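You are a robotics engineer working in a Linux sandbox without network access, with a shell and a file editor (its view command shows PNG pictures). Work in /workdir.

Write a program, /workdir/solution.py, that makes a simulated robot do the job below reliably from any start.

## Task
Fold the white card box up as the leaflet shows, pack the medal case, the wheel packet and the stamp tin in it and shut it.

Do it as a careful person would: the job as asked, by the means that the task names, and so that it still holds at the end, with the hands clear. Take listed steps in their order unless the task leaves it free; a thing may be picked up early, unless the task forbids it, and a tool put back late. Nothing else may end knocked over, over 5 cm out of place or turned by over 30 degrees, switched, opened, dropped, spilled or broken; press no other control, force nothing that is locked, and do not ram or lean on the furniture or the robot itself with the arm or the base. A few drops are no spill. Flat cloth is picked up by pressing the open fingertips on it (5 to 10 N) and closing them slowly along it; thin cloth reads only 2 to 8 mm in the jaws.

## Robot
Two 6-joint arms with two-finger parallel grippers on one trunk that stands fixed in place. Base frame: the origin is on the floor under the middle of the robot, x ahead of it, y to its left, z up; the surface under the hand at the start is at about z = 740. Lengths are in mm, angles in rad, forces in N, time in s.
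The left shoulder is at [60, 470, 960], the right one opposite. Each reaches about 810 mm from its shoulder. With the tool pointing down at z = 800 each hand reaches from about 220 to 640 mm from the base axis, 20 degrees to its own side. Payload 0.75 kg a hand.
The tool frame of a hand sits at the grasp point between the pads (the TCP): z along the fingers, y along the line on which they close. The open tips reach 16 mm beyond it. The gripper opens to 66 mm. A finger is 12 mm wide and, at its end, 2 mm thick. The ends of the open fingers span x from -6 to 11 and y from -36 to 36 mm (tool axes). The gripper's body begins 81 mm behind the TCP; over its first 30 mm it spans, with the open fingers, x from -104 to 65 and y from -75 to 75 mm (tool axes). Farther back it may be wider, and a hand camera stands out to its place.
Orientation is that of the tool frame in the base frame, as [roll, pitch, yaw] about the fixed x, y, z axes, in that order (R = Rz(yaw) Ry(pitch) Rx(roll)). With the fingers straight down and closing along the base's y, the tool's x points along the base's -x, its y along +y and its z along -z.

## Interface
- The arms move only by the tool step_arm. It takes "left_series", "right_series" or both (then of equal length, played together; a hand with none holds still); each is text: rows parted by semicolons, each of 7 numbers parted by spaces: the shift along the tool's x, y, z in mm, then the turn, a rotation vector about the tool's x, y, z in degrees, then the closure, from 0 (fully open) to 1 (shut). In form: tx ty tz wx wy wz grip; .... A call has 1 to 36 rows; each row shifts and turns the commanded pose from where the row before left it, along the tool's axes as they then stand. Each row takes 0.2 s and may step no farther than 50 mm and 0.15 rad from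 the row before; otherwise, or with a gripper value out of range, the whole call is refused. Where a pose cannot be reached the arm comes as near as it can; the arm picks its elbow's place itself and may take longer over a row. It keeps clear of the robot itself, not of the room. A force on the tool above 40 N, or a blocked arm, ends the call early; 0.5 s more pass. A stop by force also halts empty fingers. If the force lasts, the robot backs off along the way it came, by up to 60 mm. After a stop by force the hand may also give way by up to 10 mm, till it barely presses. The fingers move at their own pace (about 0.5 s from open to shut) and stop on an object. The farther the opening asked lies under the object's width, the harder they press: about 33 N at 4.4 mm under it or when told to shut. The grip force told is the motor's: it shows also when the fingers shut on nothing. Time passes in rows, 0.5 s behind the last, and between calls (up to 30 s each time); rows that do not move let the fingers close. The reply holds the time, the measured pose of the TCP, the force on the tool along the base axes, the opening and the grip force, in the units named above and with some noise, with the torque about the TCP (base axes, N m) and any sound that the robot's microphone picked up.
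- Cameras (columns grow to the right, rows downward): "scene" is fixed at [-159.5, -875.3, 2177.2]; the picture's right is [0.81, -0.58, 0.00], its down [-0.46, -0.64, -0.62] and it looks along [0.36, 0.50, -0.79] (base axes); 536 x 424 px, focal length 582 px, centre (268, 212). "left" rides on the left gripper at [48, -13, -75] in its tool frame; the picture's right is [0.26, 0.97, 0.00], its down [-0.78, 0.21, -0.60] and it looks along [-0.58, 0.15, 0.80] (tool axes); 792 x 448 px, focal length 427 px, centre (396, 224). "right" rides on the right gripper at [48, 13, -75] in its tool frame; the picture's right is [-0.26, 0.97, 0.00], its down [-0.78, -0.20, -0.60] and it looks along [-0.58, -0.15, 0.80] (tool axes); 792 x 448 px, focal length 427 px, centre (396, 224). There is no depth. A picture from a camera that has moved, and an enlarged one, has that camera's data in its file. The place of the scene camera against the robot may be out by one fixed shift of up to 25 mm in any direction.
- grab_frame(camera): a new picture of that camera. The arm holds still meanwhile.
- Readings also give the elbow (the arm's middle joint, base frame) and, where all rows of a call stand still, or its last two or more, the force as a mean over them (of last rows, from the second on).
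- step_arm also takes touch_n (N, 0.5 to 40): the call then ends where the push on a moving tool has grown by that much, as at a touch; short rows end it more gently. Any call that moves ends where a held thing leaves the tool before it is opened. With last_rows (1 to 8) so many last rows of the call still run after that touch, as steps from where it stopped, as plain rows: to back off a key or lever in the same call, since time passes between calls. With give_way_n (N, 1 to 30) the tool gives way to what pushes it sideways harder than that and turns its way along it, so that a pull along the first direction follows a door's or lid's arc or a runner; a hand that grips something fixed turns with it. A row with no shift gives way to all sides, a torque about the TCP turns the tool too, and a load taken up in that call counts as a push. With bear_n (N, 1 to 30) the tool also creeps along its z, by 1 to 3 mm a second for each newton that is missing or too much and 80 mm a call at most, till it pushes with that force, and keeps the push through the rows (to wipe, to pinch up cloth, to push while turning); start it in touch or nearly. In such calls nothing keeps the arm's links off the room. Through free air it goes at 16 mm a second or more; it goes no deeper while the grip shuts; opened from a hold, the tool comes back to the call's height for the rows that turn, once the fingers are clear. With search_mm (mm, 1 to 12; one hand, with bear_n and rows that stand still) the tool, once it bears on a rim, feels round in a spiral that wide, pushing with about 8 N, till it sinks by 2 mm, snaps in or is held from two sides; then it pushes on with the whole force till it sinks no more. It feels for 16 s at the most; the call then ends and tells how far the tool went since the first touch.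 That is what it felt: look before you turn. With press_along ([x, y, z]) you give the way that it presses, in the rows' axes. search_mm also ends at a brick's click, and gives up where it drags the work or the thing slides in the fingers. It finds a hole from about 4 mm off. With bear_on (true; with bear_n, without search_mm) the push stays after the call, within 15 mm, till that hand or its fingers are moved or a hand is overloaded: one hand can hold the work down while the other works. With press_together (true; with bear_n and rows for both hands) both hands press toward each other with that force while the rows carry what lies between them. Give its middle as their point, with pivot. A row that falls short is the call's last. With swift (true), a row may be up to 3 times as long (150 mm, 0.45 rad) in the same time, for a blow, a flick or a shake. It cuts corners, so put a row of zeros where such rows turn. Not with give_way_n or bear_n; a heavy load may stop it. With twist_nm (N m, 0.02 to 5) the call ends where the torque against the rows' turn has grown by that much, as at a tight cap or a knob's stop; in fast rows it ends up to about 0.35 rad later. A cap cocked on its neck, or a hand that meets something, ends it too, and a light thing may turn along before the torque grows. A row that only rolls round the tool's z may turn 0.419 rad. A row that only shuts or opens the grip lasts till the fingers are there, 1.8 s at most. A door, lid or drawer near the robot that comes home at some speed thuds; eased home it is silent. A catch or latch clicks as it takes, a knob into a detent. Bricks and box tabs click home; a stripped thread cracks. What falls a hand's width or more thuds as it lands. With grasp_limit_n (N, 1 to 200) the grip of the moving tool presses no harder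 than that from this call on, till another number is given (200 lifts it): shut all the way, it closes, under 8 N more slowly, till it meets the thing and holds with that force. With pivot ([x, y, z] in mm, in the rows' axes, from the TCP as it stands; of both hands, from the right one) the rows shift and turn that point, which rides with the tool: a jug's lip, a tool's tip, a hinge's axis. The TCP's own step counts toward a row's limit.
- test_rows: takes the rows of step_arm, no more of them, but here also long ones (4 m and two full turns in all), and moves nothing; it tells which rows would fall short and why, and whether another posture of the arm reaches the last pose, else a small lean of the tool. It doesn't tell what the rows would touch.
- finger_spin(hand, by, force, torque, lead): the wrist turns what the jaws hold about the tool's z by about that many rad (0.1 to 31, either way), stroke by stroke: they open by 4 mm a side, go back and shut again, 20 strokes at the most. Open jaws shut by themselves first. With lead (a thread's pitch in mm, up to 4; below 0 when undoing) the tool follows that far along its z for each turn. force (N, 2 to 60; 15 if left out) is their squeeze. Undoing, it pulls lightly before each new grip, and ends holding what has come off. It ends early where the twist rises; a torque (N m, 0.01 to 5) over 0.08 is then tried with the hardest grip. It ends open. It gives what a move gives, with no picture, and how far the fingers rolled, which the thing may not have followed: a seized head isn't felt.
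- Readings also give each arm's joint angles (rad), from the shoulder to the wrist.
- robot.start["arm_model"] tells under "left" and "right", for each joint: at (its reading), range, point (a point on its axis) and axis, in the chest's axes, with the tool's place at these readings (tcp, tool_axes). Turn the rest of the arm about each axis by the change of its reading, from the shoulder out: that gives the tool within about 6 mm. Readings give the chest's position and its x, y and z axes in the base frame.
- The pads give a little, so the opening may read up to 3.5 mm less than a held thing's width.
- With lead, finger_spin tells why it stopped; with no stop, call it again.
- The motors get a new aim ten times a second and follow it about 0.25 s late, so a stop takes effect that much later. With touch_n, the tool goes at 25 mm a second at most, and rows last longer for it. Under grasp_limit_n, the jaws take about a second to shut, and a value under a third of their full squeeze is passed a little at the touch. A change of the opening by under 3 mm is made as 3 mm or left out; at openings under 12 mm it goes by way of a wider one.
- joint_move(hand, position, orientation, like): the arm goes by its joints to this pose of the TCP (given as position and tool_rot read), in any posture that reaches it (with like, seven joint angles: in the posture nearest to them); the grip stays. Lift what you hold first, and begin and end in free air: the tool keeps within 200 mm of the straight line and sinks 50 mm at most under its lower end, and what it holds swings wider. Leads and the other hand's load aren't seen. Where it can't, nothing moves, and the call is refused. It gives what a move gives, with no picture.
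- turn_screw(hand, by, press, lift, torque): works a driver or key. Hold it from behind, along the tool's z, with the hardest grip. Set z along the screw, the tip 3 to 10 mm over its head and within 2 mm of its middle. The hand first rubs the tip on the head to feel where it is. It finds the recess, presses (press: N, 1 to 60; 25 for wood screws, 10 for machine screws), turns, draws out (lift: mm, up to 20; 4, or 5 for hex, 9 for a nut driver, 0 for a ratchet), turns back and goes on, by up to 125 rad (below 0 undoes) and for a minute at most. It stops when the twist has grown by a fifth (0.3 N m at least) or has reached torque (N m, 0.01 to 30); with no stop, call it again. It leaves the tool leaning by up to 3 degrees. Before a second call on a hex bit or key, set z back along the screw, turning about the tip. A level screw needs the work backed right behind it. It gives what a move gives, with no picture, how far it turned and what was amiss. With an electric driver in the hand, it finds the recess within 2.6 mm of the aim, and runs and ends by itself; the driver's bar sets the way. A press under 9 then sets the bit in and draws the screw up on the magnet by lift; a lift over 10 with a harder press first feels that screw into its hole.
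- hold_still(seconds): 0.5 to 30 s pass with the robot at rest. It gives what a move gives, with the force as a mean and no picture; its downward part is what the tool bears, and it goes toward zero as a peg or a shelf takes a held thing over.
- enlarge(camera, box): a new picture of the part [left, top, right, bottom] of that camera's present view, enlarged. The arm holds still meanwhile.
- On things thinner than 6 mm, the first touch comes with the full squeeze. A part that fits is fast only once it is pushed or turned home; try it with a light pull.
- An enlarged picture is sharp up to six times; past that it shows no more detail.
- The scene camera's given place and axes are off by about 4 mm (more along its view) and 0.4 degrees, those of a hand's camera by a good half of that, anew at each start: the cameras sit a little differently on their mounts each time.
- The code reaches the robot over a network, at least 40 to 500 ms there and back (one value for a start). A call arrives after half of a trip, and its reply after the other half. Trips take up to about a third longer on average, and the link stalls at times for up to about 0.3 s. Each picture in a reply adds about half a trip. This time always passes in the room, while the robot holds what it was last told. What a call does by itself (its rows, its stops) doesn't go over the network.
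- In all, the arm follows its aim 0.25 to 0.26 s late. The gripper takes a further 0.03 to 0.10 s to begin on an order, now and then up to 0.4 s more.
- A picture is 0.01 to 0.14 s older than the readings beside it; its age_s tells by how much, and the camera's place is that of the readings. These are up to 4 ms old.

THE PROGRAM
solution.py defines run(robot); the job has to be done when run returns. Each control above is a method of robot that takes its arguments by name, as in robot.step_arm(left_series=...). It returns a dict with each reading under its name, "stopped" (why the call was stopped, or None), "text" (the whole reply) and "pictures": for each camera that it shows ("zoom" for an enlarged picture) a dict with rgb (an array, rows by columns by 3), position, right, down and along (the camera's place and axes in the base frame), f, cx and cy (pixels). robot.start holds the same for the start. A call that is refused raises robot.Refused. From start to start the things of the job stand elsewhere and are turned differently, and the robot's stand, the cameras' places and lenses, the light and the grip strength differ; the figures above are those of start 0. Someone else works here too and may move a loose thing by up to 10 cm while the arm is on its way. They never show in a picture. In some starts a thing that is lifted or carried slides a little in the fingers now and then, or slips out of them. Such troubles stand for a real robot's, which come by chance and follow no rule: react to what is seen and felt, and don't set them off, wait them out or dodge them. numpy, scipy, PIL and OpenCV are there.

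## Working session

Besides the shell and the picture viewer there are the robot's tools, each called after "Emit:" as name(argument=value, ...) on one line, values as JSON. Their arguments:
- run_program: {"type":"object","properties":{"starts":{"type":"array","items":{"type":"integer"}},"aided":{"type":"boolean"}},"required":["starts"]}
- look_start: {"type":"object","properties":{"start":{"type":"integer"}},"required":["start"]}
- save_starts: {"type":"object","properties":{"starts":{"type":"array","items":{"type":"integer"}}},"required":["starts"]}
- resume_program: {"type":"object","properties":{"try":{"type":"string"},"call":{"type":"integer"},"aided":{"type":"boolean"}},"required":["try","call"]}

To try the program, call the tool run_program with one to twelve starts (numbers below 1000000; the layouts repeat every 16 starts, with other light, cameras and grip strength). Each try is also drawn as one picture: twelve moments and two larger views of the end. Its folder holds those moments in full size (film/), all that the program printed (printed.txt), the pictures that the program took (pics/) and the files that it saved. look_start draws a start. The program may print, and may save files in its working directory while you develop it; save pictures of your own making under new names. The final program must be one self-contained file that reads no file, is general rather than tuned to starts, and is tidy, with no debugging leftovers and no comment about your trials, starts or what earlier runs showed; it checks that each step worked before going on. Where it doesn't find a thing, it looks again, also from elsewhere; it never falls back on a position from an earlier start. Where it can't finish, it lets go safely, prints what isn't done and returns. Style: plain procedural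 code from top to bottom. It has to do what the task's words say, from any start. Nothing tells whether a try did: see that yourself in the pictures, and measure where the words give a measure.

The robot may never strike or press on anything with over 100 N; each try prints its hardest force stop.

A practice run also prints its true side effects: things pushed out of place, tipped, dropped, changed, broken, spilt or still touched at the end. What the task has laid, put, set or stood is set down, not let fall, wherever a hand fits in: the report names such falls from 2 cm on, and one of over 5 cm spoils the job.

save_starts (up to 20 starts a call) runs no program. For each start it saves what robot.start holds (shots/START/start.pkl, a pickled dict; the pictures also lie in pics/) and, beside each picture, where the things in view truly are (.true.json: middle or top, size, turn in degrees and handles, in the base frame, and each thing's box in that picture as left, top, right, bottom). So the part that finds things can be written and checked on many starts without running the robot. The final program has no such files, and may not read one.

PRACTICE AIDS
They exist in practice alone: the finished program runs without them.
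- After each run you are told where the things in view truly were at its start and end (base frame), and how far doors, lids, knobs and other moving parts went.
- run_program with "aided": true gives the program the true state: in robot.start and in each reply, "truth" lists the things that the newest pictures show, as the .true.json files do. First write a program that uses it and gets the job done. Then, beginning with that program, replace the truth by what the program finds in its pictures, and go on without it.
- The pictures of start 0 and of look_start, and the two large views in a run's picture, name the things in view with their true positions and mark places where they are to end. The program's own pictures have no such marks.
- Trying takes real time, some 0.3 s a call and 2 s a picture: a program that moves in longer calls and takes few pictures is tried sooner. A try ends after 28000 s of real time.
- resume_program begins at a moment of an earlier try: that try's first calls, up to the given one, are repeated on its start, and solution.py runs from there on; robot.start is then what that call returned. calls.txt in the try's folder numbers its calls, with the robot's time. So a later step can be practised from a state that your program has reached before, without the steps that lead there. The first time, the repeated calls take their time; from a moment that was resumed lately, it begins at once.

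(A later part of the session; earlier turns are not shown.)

View /workdir/pics/s.png

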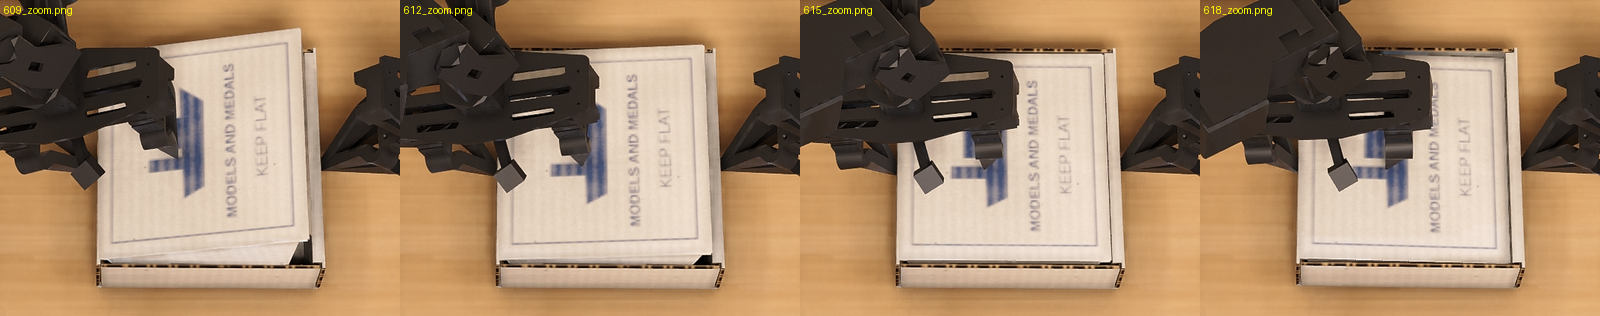

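```bash
cd /workdir/dev; cat x_lib.py > x1.py; cat >> x1.py <<'E'
def run(robot):
    load(robot); B,F='left','right'; r=1
    still(5); print(state['reply']['text'][-200:])
    move(B,back_tip(90,40,r,2),step=3); peek('open',B,F); still(10); peek('wait')
    move(B,back_tip(90,8,r,4,dn=6),step=3); peek('again',B,F); still(30)
    move(B,back_tip(90,40,r,2),step=3); peek('open',B,F)
    p=back_tip(90,40,r); both(4,**{B:[(p[0]+vec(0,40,10),*p[1:])],F:[front_tip(-120,60,45,1)]}); cheat(); still(20); peek('end');snap(110,(0,0,40))
E
./mk.sh x1.py 068 e; python3 dry.py
```

```text
dry ok 82.0resume 068_start15 ['545', '1769.4', 's', 'step_arm'] 1769.4
```

Emit:
resume_program(try="068_start15", call=545, aided=true)

```text
start 15: the program ran to its end; ended at 1858 s after 16 calls; force stops 0; side effects: none; picture: runs/069_start15/film.png
truly, at the start (base frame, mm): white card box middle [417.0, 15.0, 741.0], turned 21.0 degrees; medal case middle [570.0, -329.0, 750.0], turned -107.0 degrees; white card box inside top [416.0, 17.0, 743.0], turned 21.0 degrees; wheel packet middle [283.0, 394.0, 750.0], turned -119.0 degrees; stamp tin middle [459.0, -278.0, 749.0], turned -36.0 degrees; white card box back wall middle [379.0, 114.0, 741.0], turned to -0.0 degrees (shut 90.0, open 0.0); white card box left back ear middle [276.0, 73.0, 741.0], turned to 0.0 degrees (shut 90.0, open 0.0); white card box left front ear middle [353.0, -125.0, 741.0], turned to -0.0 degrees (shut 90.0, open 0.0); white card box lid middle [342.0, 207.0, 741.0], turned to 0.0 degrees (shut 90.0, open 0.0); white card box left lid wing middle [248.0, 174.0, 741.0], turned to 0.0 degrees (shut 90.0, open 0.0); white card box left side middle [314.0, -25.0, 741.0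], turned to 0.0 degrees (shut 90.0, open 0.0); white card box front wall middle [455.0, -83.0, 741.0], turned to -0.0 degrees (shut 90.0, open 0.0); white card box right back ear middle [482.0, 153.0, 741.0], turned to 0.0 degrees (shut 90.0, open 0.0); white card box wall top middle [465.0, -109.0, 741.0], turned to -0.0 degrees (shut 90.0, open 0.0); white card box inner wall middle [475.0, -134.0, 741.0], turned to 0.0 degrees (shut 90.0, open 0.0); white card box right lid wing middle [435.0, 247.0, 741.0], turned to 0.0 degrees (shut 90.0, open 0.0)
truly, at the end (base frame, mm): white card box middle [436.0, -68.0, 741.0], turned 4.0 degrees; medal case middle [479.0, -87.0, 753.0], turned -85.0 degrees; white card box inside top [436.0, -66.0, 743.0], turned 4.0 degrees; wheel packet middle [434.0, -27.0, 753.0], turned -175.0 degrees; stamp tin middle [406.0, -93.0, 752.0], turned 5.0 degrees; white card box wall top middle [442.0, -146.0, 789.0], turned to 90.6 degrees (shut 90.0, open 0.0); white card box front wall middle [442.0, -150.0, 766.0], turned to 89.4 degrees (shut 90.0, open 0.0); white card box inner wall middle [442.0, -143.0, 766.0], turned to 88.5 degrees (shut 90.0, open 0.0); white card box lid flap middle [433.0, -26.0, 915.0], turned to 98.2 degrees (shut 90.0, open 0.0); white card box left side middle [350.0, -75.0, 766.0], turned to 89.5 degrees (shut 90.0, open 0.0)
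truly, parts that move: white card box back wall turns from 90 (shut) to 0 (open) degrees: -0 at the start, -0 to 90.6 on the way, 66.3 at the end; white card box left back ear turns from 90 (shut) to 0 (open) degrees: 0 at the start, 0 to 90.6 on the way, 87.9 at the end; white card box left front ear turns from 90 (shut) to 0 (open) degrees: -0 at the start, -0 to -0 on the way, -0 at the end; white card box lid turns from 90 (shut) to 0 (open) degrees: 0 at the start, 0 to 92.2 on the way, 58.2 at the end; white card box left lid wing turns from 90 (shut) to 0 (open) degrees: 0 at the start, 0 to 90 on the way, 86.1 at the end; white card box left side turns from 90 (shut) to 0 (open) degrees: 0 at the start, 0 to 89.5 on the way, 89.5 at the end; white card box front wall turns from 90 (shut) to 0 (open) degrees: -0 at the start, -0 to 90.5 on the way, 89.4 at the end; white card box right back ear turns from 90 (shut) to 0 (open) degrees: 0 at the start, 0 to 90.8 on the way, 88.2 at the end
 angles: [0.415, 0.653, 0.0, 1.78, 1.121, 0.801, -0.541]
right_elbow: [270.2, -377.0, 1162.1]
chest position: [-0.1, -0.0, 960.0]
chest axes: [[1.0, 0.0, 0.0001], [0.0, 1.0, 0.0], [-0.0001, 0.0, 1.0]]
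open 90/66/98 ?/87 90/90 [-1.5 -0.4 -1.4] [0.1 1.6 0.1] [435. -69. 741.] 5.0 0
wait 90/62/98 ?/87 90/90 [435. -69. 741.] 5.0 0
again 90/92/98 ?/88 90/90 [ 0.7 -0.7  1.5] [0.5 1.1 0.2] [436. -69. 741.] 5.0 0
open 90/65/98 ?/87 90/90 [-1.2  0.9 -1.5] [-0.1  2.1  0.2] [436. -68. 742.] 4.0 0
  box [437. -73.] 3 back=90 back ear+=90 back ear-=90 flap=98 front=90 front ear+=90 front ear-=90 inner=88 lid=65 side+=90 side-=90 top=91 wing+=93 wing-=87
end ?/?/98 ?/? ?/90 [436. -68. 741.] 4.0 0
```

```bash
cd /workdir/dev
python3 - <<'E'
s=open('x1.py').read()
E
cat >> x_lib.py <<'E'
def wing_pinch(b,l,r,op=0,back=0,t=48):
    Q,o=panel_frames({'back':b,'lid':l})['lid']; T=Q@axes(lean(t,-Y),r*X)
    return at(o+Q@vec(-81.9,222,20)-back*T[:,2]-3*T[:,0],T,op)
E
cat x_lib.py > x1.py; cat >> x1.py <<'E'
def run(robot):
    load(robot); B,F='left','right'
    state['folds'].update(back=0,lid=0); over('wing-',[158],[(-112,y) for y in(195,215,240)],[vec(x,y,0) for x in(0,30,-20) for y in(150,170)],2,low=70)
    b,l=2,5
    o,sw=best(F,[(t,r) for t in(30,35,40,45) for r in(1,-1)],lambda o:[({},corner_pinch(*o,30,60))]+[({'back':90,'lid':a},corner_pinch(*o)) for a in(20,)],list(W)+['front ear+','front ear-'])
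    go(F,corner_pinch(*o,36,90)); move(F,corner_pinch(*o,36,40)); trim(F); move(F,corner_pinch(*o,36)); move(F,corner_pinch(*o)); print(opn(F)); state['cp']=o
    way=[(b,l),(15,15),(30,22),(45,25)]
    r,sw=best(B,(1,-1),lambda r:[({},wing_pinch(*w,r)) for w in way],LID,sw)
    go(B,wing_pinch(b,l,r,36,90)); move(B,wing_pinch(b,l,r,36,45)); trim(B); move(B,wing_pinch(b,l,r,36)); move(B,wing_pinch(b,l,r)); print(opn(B))
    move(B,*[wing_pinch(*w,r) for w in way],step=6); still(20)
    move(B,wing_pinch(27,15,r),step=6); move(B,wing_pinch(27,15,r,36)); peek('rest',B); move(B,wing_pinch(27,15,r,36,70)); peek('rest',B); b,l=[truth()[1].get(k,15) for k in A[:2]]
    way=[(b,l,140,65,0),(35,30,120,65,0),(42,40,90,62,0)]
    r=1; state['r']=r
    go(B,lid_tip(b,l,260,60,0,r,-30)); move(B,lid_tip(b,l,190,65,0,r,20)); trim(B)
    move(B,lid_tip(*way[0],r,15),lid_tip(*way[1],r,3),*[lid_tip(*w,r) for w in way[2:]],step=5)
    move(B,lid_tip(50,30,10,62,0,r),back_tip(55,62,r,op=0),back_tip(70,60,r,3,op=0),back_tip(90,60,r,5,op=0),step=4); peek('b90',B,F); save('b')
    if truth()[1].get('back',90)<60: return
    still(25); move(B,back_tip(90,60,r,op=0),back_tip(70,60,r,op=0),back_tip(40,60,r,op=0),step=4); peek('rest',B); trim(B)
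    move(F,corner_pinch(*o,36)); move(F,corner_pinch(*o,36,60)); go(F,front_tip(-130,90,45,1)); move(F,front_tip(-92,42,45,1)); trim(F); move(F,front_tip(-83,42,45,1))
    both(4,**{B:[back_tip(65,60,r,2,op=0),back_tip(90,58,r,4,op=0)],F:[front_tip(-83,42,45,1,3)]}); save('c')
    for t in(56,40): move(B,back_tip(90,t,r,4,dn=2),step=3)
    peek('t%d'%t,B,F); save('d')
    both(3,**{B:[back_tip(90,40,r,1,dn=2)],F:[front_tip(-88,42,45,1),front_tip(-105,56,32,1)]}); move(B,back_tip(90,31,r,1,dn=2),step=3); peek('free',B,F)
    both(3,**{B:[back_tip(90,31,r,4,dn=2)],F:[front_tip(-70,56,30,1,4)]}); peek('flap',B,F); snap(110,(0,0,40))
    move(B,back_tip(90,20,r,4,dn=5),step=3); peek('t20',B,F); snap(110,(0,0,40)); save('e')
    both(3,**{B:[back_tip(90,20,r,1,dn=5)],F:[front_tip(-80,62,30,1),front_tip(-95,70,35,1)]}); peek('off',B,F)
    move(B,back_tip(90,8,r,1,dn=8),step=3); peek('t8',B,F); snap(110,(0,0,40)); save('f')
    move(B,back_tip(90,40,r,0),step=3); peek('open',B,F); still(20); peek('wait'); snap(110,(0,0,40))
E
./mk.sh x1.py 065 a; python3 dry.py v | grep 'cost\|plan\|dry\|Err'
```

```text
dry ok 221.20000000000007
wing- cost 15.7 right (-112, 215) [ 0.59  0.34 -0.73] [ 30. 170.   0.] [ 0.17  0.   -0.98] 1.5
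  plan right 0.5 (35, -1)
  plan left 7.5 -1resume 065_start15 ['470', '1490.5', 's', 'step_arm'] 1490.5
```

Emit:
resume_program(try="065_start15", call=470, aided=true)

```text
start 15: the program ran to its end; ended at 1737 s after 64 calls; force stops 0; side effects: sale box front is still touched; sale box back is still touched; sale box lid is still touched; picture: runs/070_start15/film.png
truly, at the start (base frame, mm): white card box middle [417.0, 15.0, 741.0], turned 21.0 degrees; medal case middle [570.0, -329.0, 750.0], turned -107.0 degrees; white card box inside top [416.0, 17.0, 743.0], turned 21.0 degrees; wheel packet middle [283.0, 394.0, 750.0], turned -119.0 degrees; stamp tin middle [459.0, -278.0, 749.0], turned -36.0 degrees; white card box back wall middle [379.0, 114.0, 741.0], turned to -0.0 degrees (shut 90.0, open 0.0); white card box left back ear middle [276.0, 73.0, 741.0], turned to 0.0 degrees (shut 90.0, open 0.0); white card box left front ear middle [353.0, -125.0, 741.0], turned to -0.0 degrees (shut 90.0, open 0.0); white card box lid middle [342.0, 207.0, 741.0], turned to 0.0 degrees (shut 90.0, open 0.0); white card box left lid wing middle [248.0, 174.0, 741.0], turned to 0.0 degrees (shut 90.0, open 0.0); white card box left side middle [314.0, -25.0, 741.0], turned to 0.0 degrees (shut 90.0, open 0.0); white card box front wall middle [455.0, -83.0, 741.0], turned to -0.0 degrees (shut 90.0, open 0.0); white card box right back ear middle [482.0, 153.0, 741.0], turned to 0.0 degrees (shut 90.0, open 0.0); white card box wall top middle [465.0, -109.0, 741.0], turned to -0.0 degrees (shut 90.0, open 0.0); white card box inner wall middle [475.0, -134.0, 741.0], turned to 0.0 degrees (shut 90.0, open 0.0); white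 card box right lid wing middle [435.0, 247.0, 741.0], turned to 0.0 degrees (shut 90.0, open 0.0)
truly, at the end (base frame, mm): white card box middle [444.0, -104.0, 769.0], turned 5.0 degrees; medal case middle [486.0, -119.0, 781.0], turned -85.0 degrees; white card box inside top [444.0, -102.0, 771.0], turned 5.0 degrees; wheel packet middle [441.0, -62.0, 781.0], turned -175.0 degrees; stamp tin middle [413.0, -126.0, 780.0], turned 6.0 degrees; white card box wall top middle [451.0, -181.0, 817.0], turned to 90.4 degrees (shut 90.0, open 0.0); white card box front wall middle [451.0, -185.0, 794.0], turned to 90.5 degrees (shut 90.0, open 0.0); white card box inner wall middle [450.0, -177.0, 794.0], turned to 88.8 degrees (shut 90.0, open 0.0); white card box back wall middle [437.0, -23.0, 793.0], turned to 91.1 degrees (shut 90.0, open 0.0); white card box left front ear middle [393.0, -186.0, 794.0], turned to 90.9 degrees (shut 90.0, open 0.0); white card box right back ear middle [498.0, -28.0, 793.0], turned to 105.6 degrees (shut 90.0, open 0.0); white card box left back ear middle [377.0, -38.0, 793.0], turned to 105.7 degrees (shut 90.0, open 0.0); white card box lid middle [439.0, -50.0, 889.0], turned to 19.9 degrees (shut 90.0, open 0.0); white card box right side middle [530.0, -96.0, 794.0], turned to 90.2 degrees (shut 90.0, open 0.0); white card box left side middle [357.0, -111.0, 793.0], turned to 89.3 degrees (shut 90.0, open 0.0); white card box right lid wing middle [522.0, -62.0, 885.0], turned to 93.1 degrees (shut 90.0, open 0.0)
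truly, parts that move: white card box back wall turns from 90 (shut) to 0 (open) degrees: -0 at the start, -0 to 91.2 on the way, 91.1 at the end; white card box left back ear turns from 90 (shut) to 0 (open) degrees: 0 at the start, 0 to 106 on the way, 105.7 at the end; white card box left front ear turns from 90 (shut) to 0 (open) degrees: -0 at the start, -0 to 90.9 on the way, 90.9 at the end; white card box lid turns from 90 (shut) to 0 (open) degrees: 0 at the start, 0 to 38.9 on the way, 19.9 at the end; white card box left lid wing turns from 90 (shut) to 0 (open) degrees: 0 at the start, 0 to 152.3 on the way, 89.7 at the end; white card box left side turns from 90 (shut) to 0 (open) degrees: 0 at the start, 0 to 89.3 on the way, 89.3 at the end; white card box front wall turns from 90 (shut) to 0 (open) degrees: -0 at the start, -0 to 90.6 on the way, 90.5 at the end; white card box right back ear turns from 90 (shut) to 0 (open) degrees: 0 at the start, 0 to 105.6 on the way, 105.6 at the end
wing- cost 15.7 right (-112, 215) [ 0.59  0.34 -0.73] [ 30. 170.   0.] [ 0.17  0.   -0.98] 1.5
   104:100/0 131:120/0 158:152/0 rest 91/0 (array([429., -71.]), 5.0)
  box [429. -75.] 5 back ear+=87 back ear-=85 flap=63 front=89 front ear+=90 front ear-=90 inner=90 lid=5 side+=90 side-=89 top=89 wing+=93 wing-=91
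  plan right 0.5 (35, -1)
8.4/30N
  plan left 7.5 -1
1.8/30N
rest 10/9/63 93/90 90/89 [-0.6 -0.1  2.1] [428. -71. 741.] 5.0 0
rest 10/9/63 ?/90 90/89 [-0.6  1.   1.8] [428. -71. 741.] 5.0 0
b90 79/15/62 ?/90 90/89 [13.3  2.7 11. ] [-0.3 -6.2 -3.3] [433. -76. 741.] 4.0 0
saved b 1642.2
rest 50/14/? 93/90 90/89 [ 1.   0.6 -1. ] [433. -76. 741.] 5.0 0
saved c 1688.5
t40 91/15/62 ?/90 90/89 [33.1 25.2  0.1] [ 11.9 -17.7  -3.3] [452. -82. 757.] 0.0 11
saved d 1693.9
free 91/15/62 ?/90 90/89 [15.2 16.3 -5.9] [  5.8 -16.5  -4.9] [ 441. -108.  756.] 6.0 2
flap 91/15/62 ?/90 90/89 [25.6 24.6 -6.5] [ 20.6 -42.5  -8.5] [453. -98. 754.] 7.0 2
t20 91/30/62 ?/90 90/89 [36.3 35.8 -6.5] [ 16.5 -35.2  -8.5] [456. -94. 748.] 1.0 3
saved e 1704.8
off 91/31/62 ?/90 90/89 [23.2 25.2 -9.6] [  8.8 -21.2  -4.1] [ 448. -112.  756.] 3.0 10
t8 91/26/62 ?/90 90/89 [28.9 21.4  3.4] [ 12.5 -27.7  -4.4] [ 453. -118.  756.] 3.0 10
saved f 1710.7
open 91/20/62 ?/90 90/89 [17.6 14.9 -3.2] [  7.3 -20.7  -4.4] [ 444. -104.  769.] 5.0 0
wait 91/20/62 ?/90 90/89 [ 444. -104.  769.] 5.0 0
```

```bash
cd /workdir/dev; python3 sheet.py 070 zoom 4 400
```

```text
4 (1600, 316)
```

View /workdir/pics/s.png

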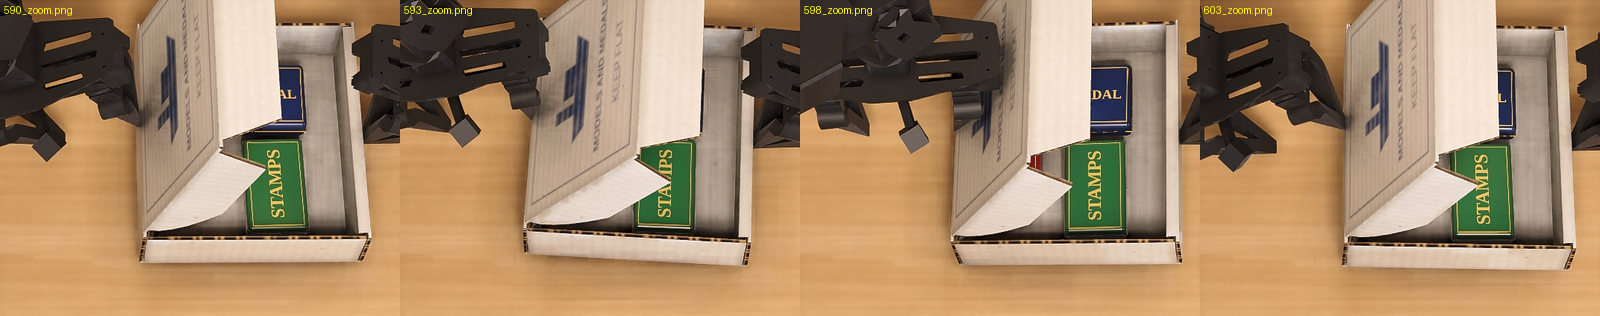

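```bash
cd /workdir/dev; cat x_lib.py > x1.py; cat >> x1.py <<'E'
def closing(b,l,f=0,dn=0,off=0):
    Q,o=panel_frames({'back':b,'lid':l})['lid']; p=o+Q@vec(0,129.7+52,-2.5-off)
    t=min(62,np.degrees(np.arccos(np.clip((83.5-p[1])/66,0,1)))); T=axes(lean(t,-Y),Y)
    return at(p+33*T[:,1]-3.5*T[:,0],T,66,-f*Y-dn*UP)
def run(robot):
    load(robot); B,F='left','right'; r=1; o=state['cp']
    still(25); move(B,back_tip(90,60,r,op=0),back_tip(70,60,r,op=0),back_tip(40,60,r,op=0),step=4); p=back_tip(40,62,r,op=0); move(B,(p[0]+vec(0,45,20),*p[1:])); move(B,closing(42,14,off=10)); peek('rest',B); trim(B)
    move(F,corner_pinch(*o,36)); move(F,corner_pinch(*o,36,60)); go(F,front_tip(-130,90,45,1)); move(F,front_tip(-92,42,45,1)); trim(F); move(F,front_tip(-83,42,45,1)); save('c')
    move(B,closing(50,14),closing(70,18,1,1),step=4); peek('b70',B,F)
    both(4,**{B:[closing(90,28,3,2)],F:[front_tip(-83,42,45,1,3,1)]}); peek('b90',B,F)
    move(B,closing(90,45,3,3),closing(90,60,2,3),step=3); peek('l60',B,F); save('d')
    both(3,**{B:[closing(90,60,0,3)],F:[front_tip(-88,42,45,1),front_tip(-108,56,32,1)]}); move(B,closing(90,69,0,3),step=3); peek('free',B,F)
    both(3,**{B:[closing(90,69,4,3)],F:[front_tip(-70,56,30,1,4)]}); peek('flap',B,F); snap(110,(0,0,40))
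    move(B,closing(90,81,4,6),step=3); peek('l81',B,F); snap(110,(0,0,40)); save('e')
    both(3,**{B:[closing(90,81,0,6)],F:[front_tip(-80,62,30,1),front_tip(-95,70,35,1)]}); peek('off',B,F)
    move(B,closing(90,92,0,10),step=3); peek('l92',B,F); snap(110,(0,0,40)); save('f')
    move(B,closing(90,60),step=3); peek('open',B,F); still(20); peek('wait'); snap(110,(0,0,40))
E
./mk.sh x1.py 070 b; python3 dry.py v | grep 'cost\|plan\|dry\|Err'
```

```text
dry ok 85.9resume 070_start15 ['502', '1642.2', 's', 'step_arm'] 1642.2
```

Emit:
resume_program(try="070_start15", call=502, aided=true)

```text
start 15: the program ran to its end; ended at 1741 s after 35 calls; force stops 0; side effects: none; picture: runs/071_start15/film.png
truly, at the start (base frame, mm): white card box middle [417.0, 15.0, 741.0], turned 21.0 degrees; medal case middle [570.0, -329.0, 750.0], turned -107.0 degrees; white card box inside top [416.0, 17.0, 743.0], turned 21.0 degrees; wheel packet middle [283.0, 394.0, 750.0], turned -119.0 degrees; stamp tin middle [459.0, -278.0, 749.0], turned -36.0 degrees; white card box back wall middle [379.0, 114.0, 741.0], turned to -0.0 degrees (shut 90.0, open 0.0); white card box left back ear middle [276.0, 73.0, 741.0], turned to 0.0 degrees (shut 90.0, open 0.0); white card box left front ear middle [353.0, -125.0, 741.0], turned to -0.0 degrees (shut 90.0, open 0.0); white card box lid middle [342.0, 207.0, 741.0], turned to 0.0 degrees (shut 90.0, open 0.0); white card box left lid wing middle [248.0, 174.0, 741.0], turned to 0.0 degrees (shut 90.0, open 0.0); white card box left side middle [314.0, -25.0, 741.0], turned to 0.0 degrees (shut 90.0, open 0.0); white card box front wall middle [455.0, -83.0, 741.0], turned to -0.0 degrees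 (shut 90.0, open 0.0); white card box right back ear middle [482.0, 153.0, 741.0], turned to 0.0 degrees (shut 90.0, open 0.0); white card box wall top middle [465.0, -109.0, 741.0], turned to -0.0 degrees (shut 90.0, open 0.0); white card box inner wall middle [475.0, -134.0, 741.0], turned to 0.0 degrees (shut 90.0, open 0.0); white card box right lid wing middle [435.0, 247.0, 741.0], turned to 0.0 degrees (shut 90.0, open 0.0)
truly, at the end (base frame, mm): white card box middle [433.0, -71.0, 741.0], turned 5.0 degrees; white card box inside top [433.0, -69.0, 743.0], turned 5.0 degrees; white card box back wall middle [425.0, 12.0, 766.0], turned to 87.6 degrees (shut 90.0, open 0.0); white card box wall top middle [440.0, -149.0, 790.0], turned to 90.4 degrees (shut 90.0, open 0.0); white card box front wall middle [440.0, -152.0, 766.0], turned to 89.4 degrees (shut 90.0, open 0.0); white card box inner wall middle [440.0, -145.0, 766.0], turned to 88.7 degrees (shut 90.0, open 0.0); white card box lid flap middle [439.0, -141.0, 763.0], turned to 84.8 degrees (shut 90.0, open 0.0); white card box left back ear middle [366.0, 2.0, 766.0], turned to 89.4 degrees (shut 90.0, open 0.0); white card box lid middle [432.0, -64.0, 786.0], turned to 94.9 degrees (shut 90.0, open 0.0); white card box left lid wing middle [351.0, -74.0, 768.0], turned to 89.7 degrees (shut 90.0, open 0.0); white card box right lid wing middle [513.0, -58.0, 768.0], turned to 92.7 degrees (shut 90.0, open 0.0); white card box left side middle [346.0, -79.0, 766.0], turned to 89.6 degrees (shut 90.0, open 0.0); white card box right side middle [519.0, -63.0, 766.0], turned to 90.3 degrees (shut 90.0, open 0.0); leaflet middle [720.0, -14.0, 873.0], turned -76.0 degrees
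truly, parts that move: white card box back wall turns from 90 (shut) to 0 (open) degrees: -0 at the start, -0 to 90.6 on the way, 87.6 at the end; white card box left back ear turns from 90 (shut) to 0 (open) degrees: 0 at the start, 0 to 90.1 on the way, 89.4 at the end; white card box left front ear turns from 90 (shut) to 0 (open) degrees: -0 at the start, -0 to 89.6 on the way, 89.6 at the end; white card box lid turns from 90 (shut) to 0 (open) degrees: 0 at the start, 0 to 94.9 on the way, 94.9 at the end; white card box left lid wing turns from 90 (shut) to 0 (open) degrees: 0 at the start, 0 to 152.3 on the way, 89.7 at the end; white card box left side turns from 90 (shut) to 0 (open) degrees: 0 at the start, 0 to 89.6 on the way, 89.6 at the end; white card box front wall turns from 90 (shut) to 0 (open) degrees: -0 at the start, -0 to 90 on the way, 89.4 at the end; white card box right back ear turns from 90 (shut) to 0 (open) degrees: 0 at the start, 0 to 89 on the way, 88.3 at the end
rest 39/14/62 93/90 ?/89 [0.9 1.5 1.1] [433. -76. 741.] 5.0 0
saved c 1689.2
b70 67/21/62 93/90 90/89 [-0.7  1.2 -1.7] [ 1.1 -1.4 -0.8] [433. -71. 741.] 5.0 0
b90 ?/33/62 ?/90 90/89 [-3.3 -0.4 -5.2] [-0.9  3.4 -1.2] [432. -67. 741.] 5.0 0
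l60 ?/66/62 ?/90 ?/89 [-3.   2.3 -7.2] [-0.8  3.4 -1.2] [432. -67. 741.] 5.0 0
saved d 1699.5
free 90/74/62 ?/90 ?/89 [-1.1  1.8 -5.9] [ 2.3 -0.8 -1. ] [433. -68. 741.] 5.0 0
flap ?/72/109 ?/90 ?/89 [-4.  -2.1 -4. ] [-3.3  4.3 -2. ] [432. -71. 741.] 5.0 0
l81 90/78/110 93/90 90/89 [-3.1 -1.9  1.3] [-1.8  2.2 -3. ] [433. -72. 741.] 5.0 0
saved e 1709.8
off 87/91/88 93/90 90/89 [-3.6  0.3 -7.2] [ 0.2  0.5 -0.3] [433. -72. 741.] 5.0 0
l92 91/92/88 93/90 90/90 [-3.5 -0.3 -1.3] [ 0.2  0.5 -0.2] [433. -71. 741.] 5.0 0
saved f 1715.3
open 88/95/85 93/90 90/90 [ 0.3  1.8 -1.1] [ 0.2  0.5 -0.2] [433. -71. 741.] 5.0 0
wait 88/95/85 93/90 90/90 [433. -71. 741.] 5.0 0
```

```bash
cd /workdir/dev; python3 sheet.py 071 zoom 4 400
```

```text
4 (1600, 316)
```

View /workdir/pics/s.png

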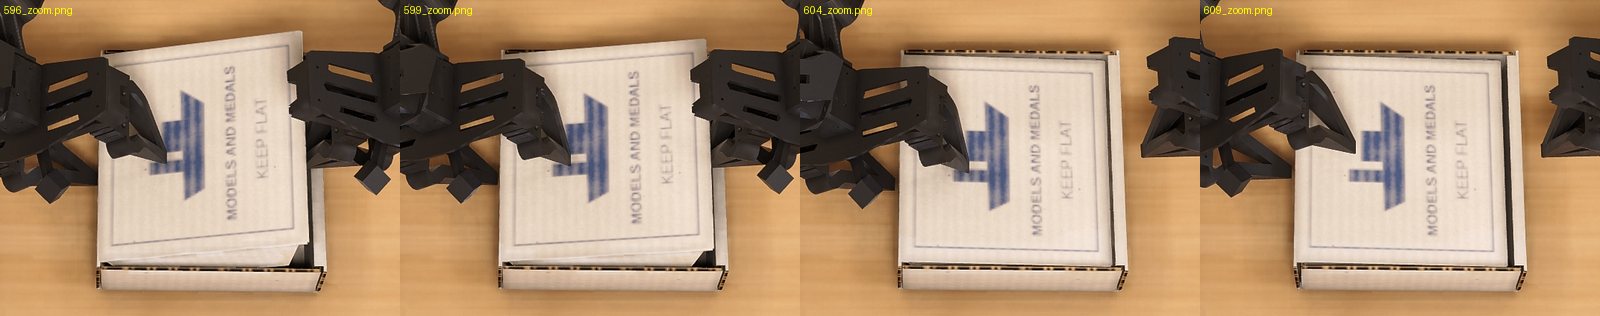

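```bash
cd /workdir/dev; cp x1.py old/x_close_071.py
sed -n '/^def closing/,$p' x1.py | head -5 >/dev/null; ls ../runs | tail -20; ls ../runs/059_start0; python3 ../tools_truth.py 2>/dev/null | head -5; cat ../tools_truth.py
```

```text
056_start15
057_start15
058_start15
059_start0
059_start1
059_start3
059_start5
059_start9
060_start9
061_start15
062_start15
063_start15
064_start15
065_start15
066_start15
067_start15
068_start15
069_start15
070_start15
071_start15
calls.txt
film
film.png
pics
printed.txt
solution.py
state_cal.pkl
import json,pickle,numpy as np,sys
for s in range(16):
    T={}
    for c in ['scene','left','right']:
        for t in json.load(open(f'shots/{s}/pics/000_{c}.true.json'))['things']: T[t['name']]=t
    d=pickle.load(open(f'shots/{s}/start.pkl','rb'))
    print(s, 'L',d['left_position'],'R',d['right_position'],'sh',d['arm_model']['left']['point'][1],d['chest position'], 'cam',d['pictures']['scene']['position'], d['pictures']['scene']['f'],d['pictures']['left']['f'])
    for n,t in T.items():
        if 'size' in t: print('    ',n,t.get('centre',t.get('top')),t['size'],t['yaw'],t.get('foot_top_z'))
    if 'white card box' in T:
        b=T['white card box'];a=np.radians(b['yaw']);R=np.array([[np.cos(a),np.sin(a)],[-np.sin(a),np.cos(a)]])
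        if len(sys.argv)>1:
          for n,t in sorted(T.items()):
            if 'pivot' in t: print('        ',n,'c',np.round(R@(np.array(t['centre'][:2])-b['centre'][:2])),'piv',np.round(R@(np.array(t['pivot'][:2])-b['centre'][:2])),t['pivot'][2],'ax',np.round(R@t['axis'][:2],1),t['now'],t['shut_open'],[np.round(R@(np.array(h[:2])-b['centre'][:2])) for h in t.get('handles',[])])
```

```bash
cd /workdir; python3 - <<'E'
import json,numpy as np,pickle
for s in range(16):
    T={}
    for c in ['scene','left','right']:
        for t in json.load(open(f'shots/{s}/pics/000_{c}.true.json'))['things']: T[t['name']]=t
    l=T.get('leaflet'); b=T['white card box']; d=pickle.load(open(f'shots/{s}/start.pkl','rb'))
    print(s,[int(v) for v in b['centre'][:2]],b['yaw'],l and ([int(v) for v in l['centre']],l['yaw'],l['size']),np.round(d['pictures']['scene']['position']).astype(int),[n for n in T if 'box' not in n and n not in('medal case','stamp tin','wheel packet','leaflet')])
E
cat dev/ortho.py; cd dev; python3 - <<'E'
from PIL import Image
S=Image.new('RGB',(4*402,4*318))
for s in range(16): S.paste(Image.open(f'/workdir/shots/{s}/pics/000_scene.png').resize((402,318),Image.LANCZOS),(s%4*402,s//4*318))
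S.save('/workdir/pics/s.png')
E
```

```text
0 [442, -85] 19.0 None [-160 -875 2177] []
1 [512, 189] 9.0 None [ -66 1092 1536] []
2 [414, -88] -7.0 None [ 164 -657 1410] []
3 [440, -101] -5.0 None [ 192 1300 1806] []
4 [408, 31] 29.0 None [  430 -1024  1525] []
5 [413, 124] 34.0 None [-334  775 2245] []
6 [419, -78] -4.0 None [  111 -1071  1621] []
7 [413, -3] -165.0 None [ -206 -1148  1998] []
8 [486, 73] -24.0 None [-438 -372 2164] []
9 [392, 58] -157.0 None [ 174  856 1756] []
10 [337, -177] 9.0 None [ 433  677 1383] []
11 [351, -140] -17.0 None [-154  822 1594] []
12 [360, -125] 0.0 None [-394  880 2005] []
13 [376, -172] 5.0 None [-523 1095 1840] []
14 [439, -120] 22.0 None [ -88 -908 2258] []
15 [417, 15] 21.0 None [ -91  -46 2064] []
from L import *
def ortho(p,z,S=0.36):
    Yy,Xx=np.meshgrid(np.arange(650,-650,-1/S),np.arange(900,100,-1/S))
    R=np.column_stack([p['right'],p['down'],p['along']])
    uv=project((np.array(p['position']),R,p['f'],p['cx'],p['cy']),np.stack([Xx,Yy,0*Xx+z],-1))
    im=sample(p['rgb'],uv).copy()
    for x in range(200,900,100):
        v=int((900-x)*S); im[v,::4]=(0,255,255); cv2.putText(im,str(x),(0,v),0,.35,(0,255,255))
    for y in range(-600,700,200): im[::4,int((650-y)*S)]=(0,255,255)
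    return im
import sys
if __name__=='__main__':
  ims=[ortho(pickle.load(open(f'/workdir/shots/{s}/start.pkl','rb'))['pictures']['scene'],742) for s in range(16)]
  for s,i in enumerate(ims): cv2.putText(i,str(s),(30,20),0,.7,(255,0,0),2)
  cv2.imwrite('/workdir/pics/a.png',np.vstack([np.hstack(ims[i:i+4]) for i in range(0,16,4)])[...,::-1])
```

View /workdir/pics/s.png

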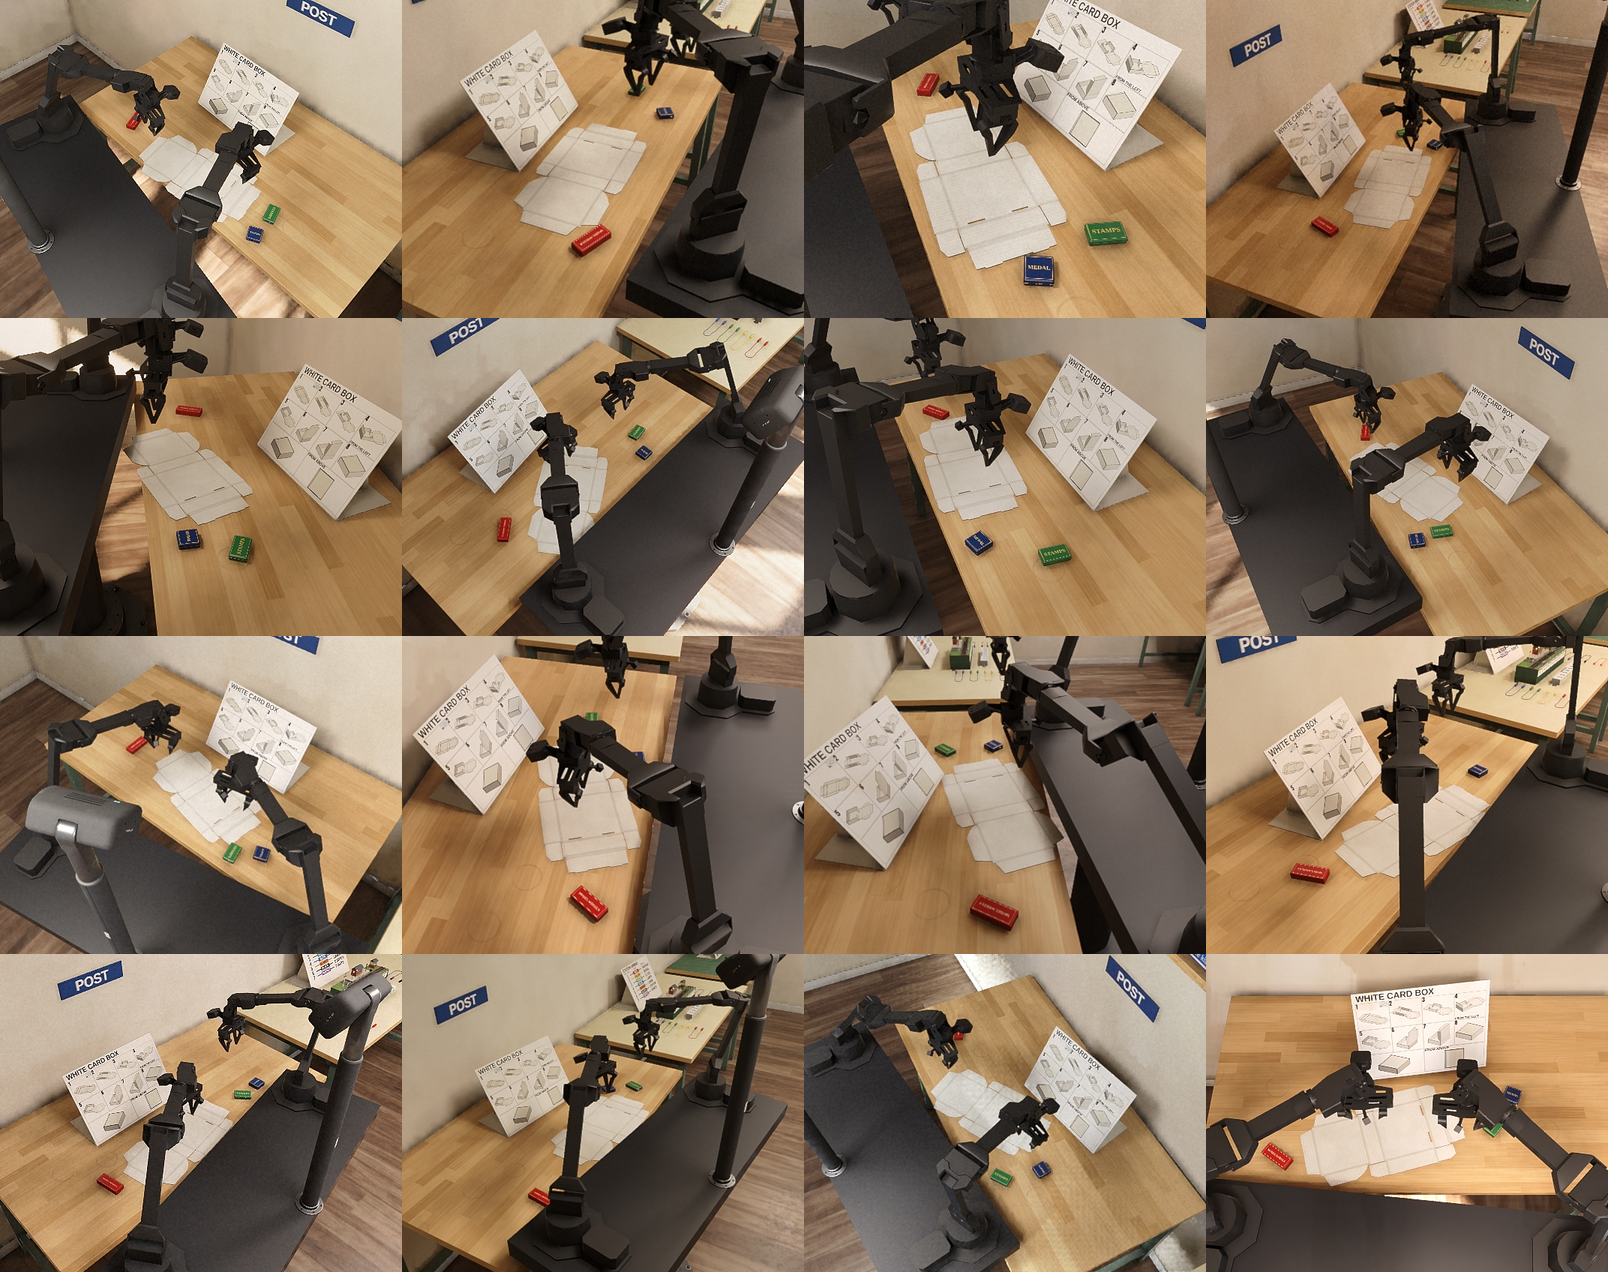

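```bash
cd /workdir/dev; python3 - <<'E'
s=open('dbg.py').read()
s=s.replace("        new=new+vec(1.3,-5.4,-0.010)\n","        new=new+state.setdefault('offset',state['box']-new if not state['folds'].get('side+') else vec(1.3,-5.4,-0.010))\n")
open('dbg.py','w').write(s)
E
cat >> x_lib.py <<'E'
def together(step,**poses):
    paths={h:[] for h in poses}; start={h:None for h in poses}
    for k in range(max(map(len,poses.values()))):
        seg={h:straight_path(h,[p[min(k,len(p)-1)]],step,start[h]) for h,p in poses.items()}; n=max(map(len,seg.values()))
        for h in poses: paths[h]+=[seg[h][int((i+1)*len(seg[h])/n-1e-9)] for i in range(n)]; start[h]=paths[h][-1]
    return play(paths)
def slide2(goal,B,F):
    start=state['box']; way=np.r_[(goal-start)[:2],wrap(goal[2]-start[2])]; g={}
    for h,spot in((B,vec(0,200,0)),(F,vec(0,-50,0))):
        c,g[h],_=choose(h,hold_options([(0,spot)]),lambda grip:[(hold_pose(grip,70),[]),(hold_pose(grip),[]),(carried(hold_pose(grip),goal),[]),(carried(hold_pose(grip,70),goal),[])]); print('  slide',h,round(c))
        go(h,hold_pose(g[h],90))
    together(8,**{h:[hold_pose(g[h],10)] for h in g}); trim(*g)
    together(3,**{h:[hold_pose(g[h]),hold_pose(g[h],CARD,-8*UP)] for h in g})
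    def dr(h):
        d=carried(hold_pose(g[h]),goal)[0]-hold_pose(g[h])[0]; return 3*d/max(10,np.linalg.norm(d))
    together(6,**{h:[carried(hold_pose(g[h],CARD,-8*UP),start+way*s,dr(h)) for s in np.linspace(.1,1,10)] for h in g}); print('  ',err(B),err(F))
    state['box']=goal; together(5,**{h:[hold_pose(g[h],CARD,-4*UP),hold_pose(g[h]),hold_pose(g[h],90)] for h in g})
def pry(B,F,s,N=10,top=48):
    n=vec(.367*s,.93,0); Qt=rot(np.radians(6)*np.cross(UP,n))
    def pose(T,a,out=0,h=0,f=0,t=0):
        Q,o=panel_frames({'lid':a})['lid']; return pad_at(o+Q@(vec(100*s,269.3,-1.5)+out*n)+h*UP,T,-n,30,Q@(t*UP-f*n))
    opts=[(abs(side)*.1,axes(Qt@lean(side,np.cross(UP,n)),r*Qt@n)) for side in(-20,-10,0,10,20) for r in(1,-1)]
    c,T,sw=choose(B,opts,lambda T:[(pose(T,0),[]),(pose(T,top),[])])
    c2,grip,_=choose(F,[(0.04*t,(vec(33*s,108,0),axes(lean(t,Y),r*X))) for t in(10,25,40) for r in(1,-1)],lambda g:[(hold_pose(g),standing({'lid':top})),(hold_pose(g,70),[])],sw); print('pry',round(c),round(c2))
    hold=lambda z=3,f=0,fx=0: hold_pose(grip,z,fx*n-f*UP)
    go(F,hold(100)); go(B,pose(T,0,10,90)); together(6,**{F:[hold(14)],B:[pose(T,0,10,12)]}); trim(F,B)
    together(3,**{F:[hold(),hold(3,15)],B:[pose(T,0,10),pose(T,0,10,0,0,-8)]}); o='  dn %s'%err(B)
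    together(3,**{F:[hold(3,15,N*.5)],B:[pose(T,0,0,0,N,-6)]}); o+=' in %s'%err(B)
    move(B,pose(T,0,0,0,N,0),step=3); a0=0
    for a in(4,10,20,34,top):
        move(B,*[pose(T,b,0,0,N,min(b/15,1.3)) for b in np.linspace(a0,a,3)[1:]],step=4); a0=a; o+=' %d:%s %s'%(a,ff('lid'),err(B))
    still(15); print(o,ff('lid'))
    together(4,**{F:[hold(3,15)],B:[pose(T,top*.7,0,0,3),pose(T,top*.6,10),pose(T,top*.6,25,40)]}); move(F,hold(),hold(100))
def wedge(name,y,B,F,spots,top=60):
    """push a side that hangs in the air up with the shut fingers"""
    s=1 if name[-1]=='+' else -1; beta=state['folds']['lid']-4; Qb=rot_x(np.radians(-beta)); c0=vec(0,129.7,1.5)
    def pose(T,a,f=0,out=0,up=0):
        p,r,i=outside(name,a,48,y*-s); p=c0+Qb@(p-c0); tip=p+10*T[:,2]+(7+out)*s*X+up*UP
        return at(tip,T,0,f*unit(-s*X+.5*UP))
    opts=[(abs(side)*.05,axes(lean(side,Y),r*X)) for side in range(-10,46,9) for r in(1,-1)]
    c,T,sw=choose(F,opts,lambda T:[(pose(T,0,0,10),[]),(pose(T,top),[]),(pose(T,0,0,10,60),[])])
    c2,grip,_=choose_hold(B,[(0,vec(*p,0)) for p in spots],[],sw); print(name,round(c),round(c2),T[:,2],grip[0],grip[1][:,2])
    go(B,hold_pose(grip,110)); move(B,hold_pose(grip,40)); trim(B); move(B,hold_pose(grip),hold_pose(grip,3,-16*UP),step=3); print('  tilt',ff('lid','back'),truth()[0] and truth()[0]['tilt'])
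    go(F,pose(T,0,0,12,80)); move(F,pose(T,0,0,12)); trim(F); o='  '
    for a in(0,15,30,45,top):
        move(F,pose(T,a,min(4,a/5)),step=3); o+=' %d:%s %s'%(a,ff(name,'lid'),err(F))
    still(10); print(o); move(F,pose(T,30),pose(T,10,0,10),pose(T,10,0,10,80)); move(B,hold_pose(grip),hold_pose(grip,110))
E
cat x_lib.py > x1.py; cat >> x1.py <<'E'
def run(robot):
    load(robot); cheat(); flip=abs(state['box'][2])>1.5; B,F=('right','left') if flip else ('left','right'); m=-1 if flip else 1
    slide2(vec(400,-60*m,np.pi*flip),B,F); cheat(); save('a')
    pry(B,F,-m); cheat(); save('b')
    if state['folds'].get('lid',25)<10: return
    for name,s in(('side+',1),('side-',-1)):
        state['folds'].setdefault('lid',25); wedge(name,50,B,F,[(x*s,165) for x in(-40,0,40)]); cheat()
    save('c')
E
./mk.sh x1.py 059_start0 cal; python3 dry.py v | grep -v '?'
```

```text
  box [442. -84.] 19 
  slide left 0
  slide right 1
   [12.3  5.2  6.4] [-6.9  6.9  4.1]
  box [400. -60.] 0 
saved a 25.299999999999997
pry 0 2
  box [400. -60.] 0 
saved b 79.9

    with contextlib.redirect_stdout(out): g['run'](Fake())
                                          ~~~~~~~~^^^^^^^^
  File "/workdir/solution.py", line 1214, in run
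    state['folds'].setdefault('lid',25); wedge(name,50,B,F,[(x*s,165) for x in(-40,0,40)]); cheat()
                                         ~~~~~^^^^^^^^^^^^^^^^^^^^^^^^^^^^^^^^^^^^^^^^^^^^
  File "/workdir/solution.py", line 1202, in wedge
    c2,grip,_=choose_hold(B,[(0,vec(*p,0)) for p in spots],[],sw); print(name,round(c),round(c2),T[:,2],grip[0],grip[1][:,2])
                                                                              ~~~~~^^^
OverflowError: cannot convert float infinity to integer

  box [442. -84.] 19 
  slide left 0
  slide right 1
   [12.3  5.2  6.4] [-6.9  6.9  4.1]
  box [400. -60.] 0 
saved a 25.299999999999997
pry 0 2
  box [400. -60.] 0 
saved b 79.9
resume 059_start0 ['52', '121.3', 's', 'step_arm'] 121.3
```

```bash
cd /workdir/dev; sed -i "s/print(name,round(c),round(c2),T\[:,2\],grip\[0\],grip\[1\]\[:,2\])/print(name,'%.0f %.0f'%(c,c2),T is not None and T[:,2],grip and (grip[0],grip[1][:,2]))/" x_lib.py x1.py; ./mk.sh x1.py 059_start0 cal; python3 dry.py v | grep  'side\|Err'
```

```text
side+ inf 0 False (array([-40., 165.,   0.]), array([-0.09,  0.15, -0.98]))
    p,r,i=outside(name,a,48,y*-s); p=c0+Qb@(p-c0); tip=p+10*T[:,2]+(7+out)*s*X+up*UP
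TypeError: 'NoneType' object is not subscriptable
side+ inf 0 False (array([-40., 165.,   0.]), array([-0.09,  0.15, -0.98]))resume 059_start0 ['52', '121.3', 's', 'step_arm'] 121.3
```

```bash
cd /workdir/dev; grep -n "^def out\b\|^def out(\|^def outside\|^E=\|^A=" ../solution.py; python3 - <<'E'
from L import *
for side in(26,35,44):
  for r in(1,-1):
    T=axes(lean(side,Y),r*X); p=vec(552,2,765)-16*T[:,2]; print(side,r,np.linalg.norm(p-200*T[:,2]-shoulder('right')),inverse('right',p,T),inverse('right',p,T,strict=False))
E
```

```text
748:def outside(name, degrees, radius, shift):
920:def out(c,a,r):
1146:A=('back','lid','flap'); WW=('wing+','wing-'); LID=['back','lid','flap','wing+','wing-']
26 1 620.0233537737737 None [0.65 1.37 0.2  0.37 1.3  2.17]
26 -1 620.0233537737737 None [ 0.65  1.37  0.2   0.37  1.3  -0.97]
35 1 602.966916266035 None [0.62 1.31 0.4  0.55 1.12 2.02]
35 -1 602.966916266035 None [ 0.62  1.31  0.4   0.55  1.12 -1.12]
44 1 589.3116279604541 None [0.58 1.21 0.67 0.79 0.95 1.78]
44 -1 589.3116279604541 None [ 0.58  1.21  0.67  0.79  0.95 -1.36]
```

```bash
cd /workdir/dev; python3 ortho.py
```

```text
(no output)
```

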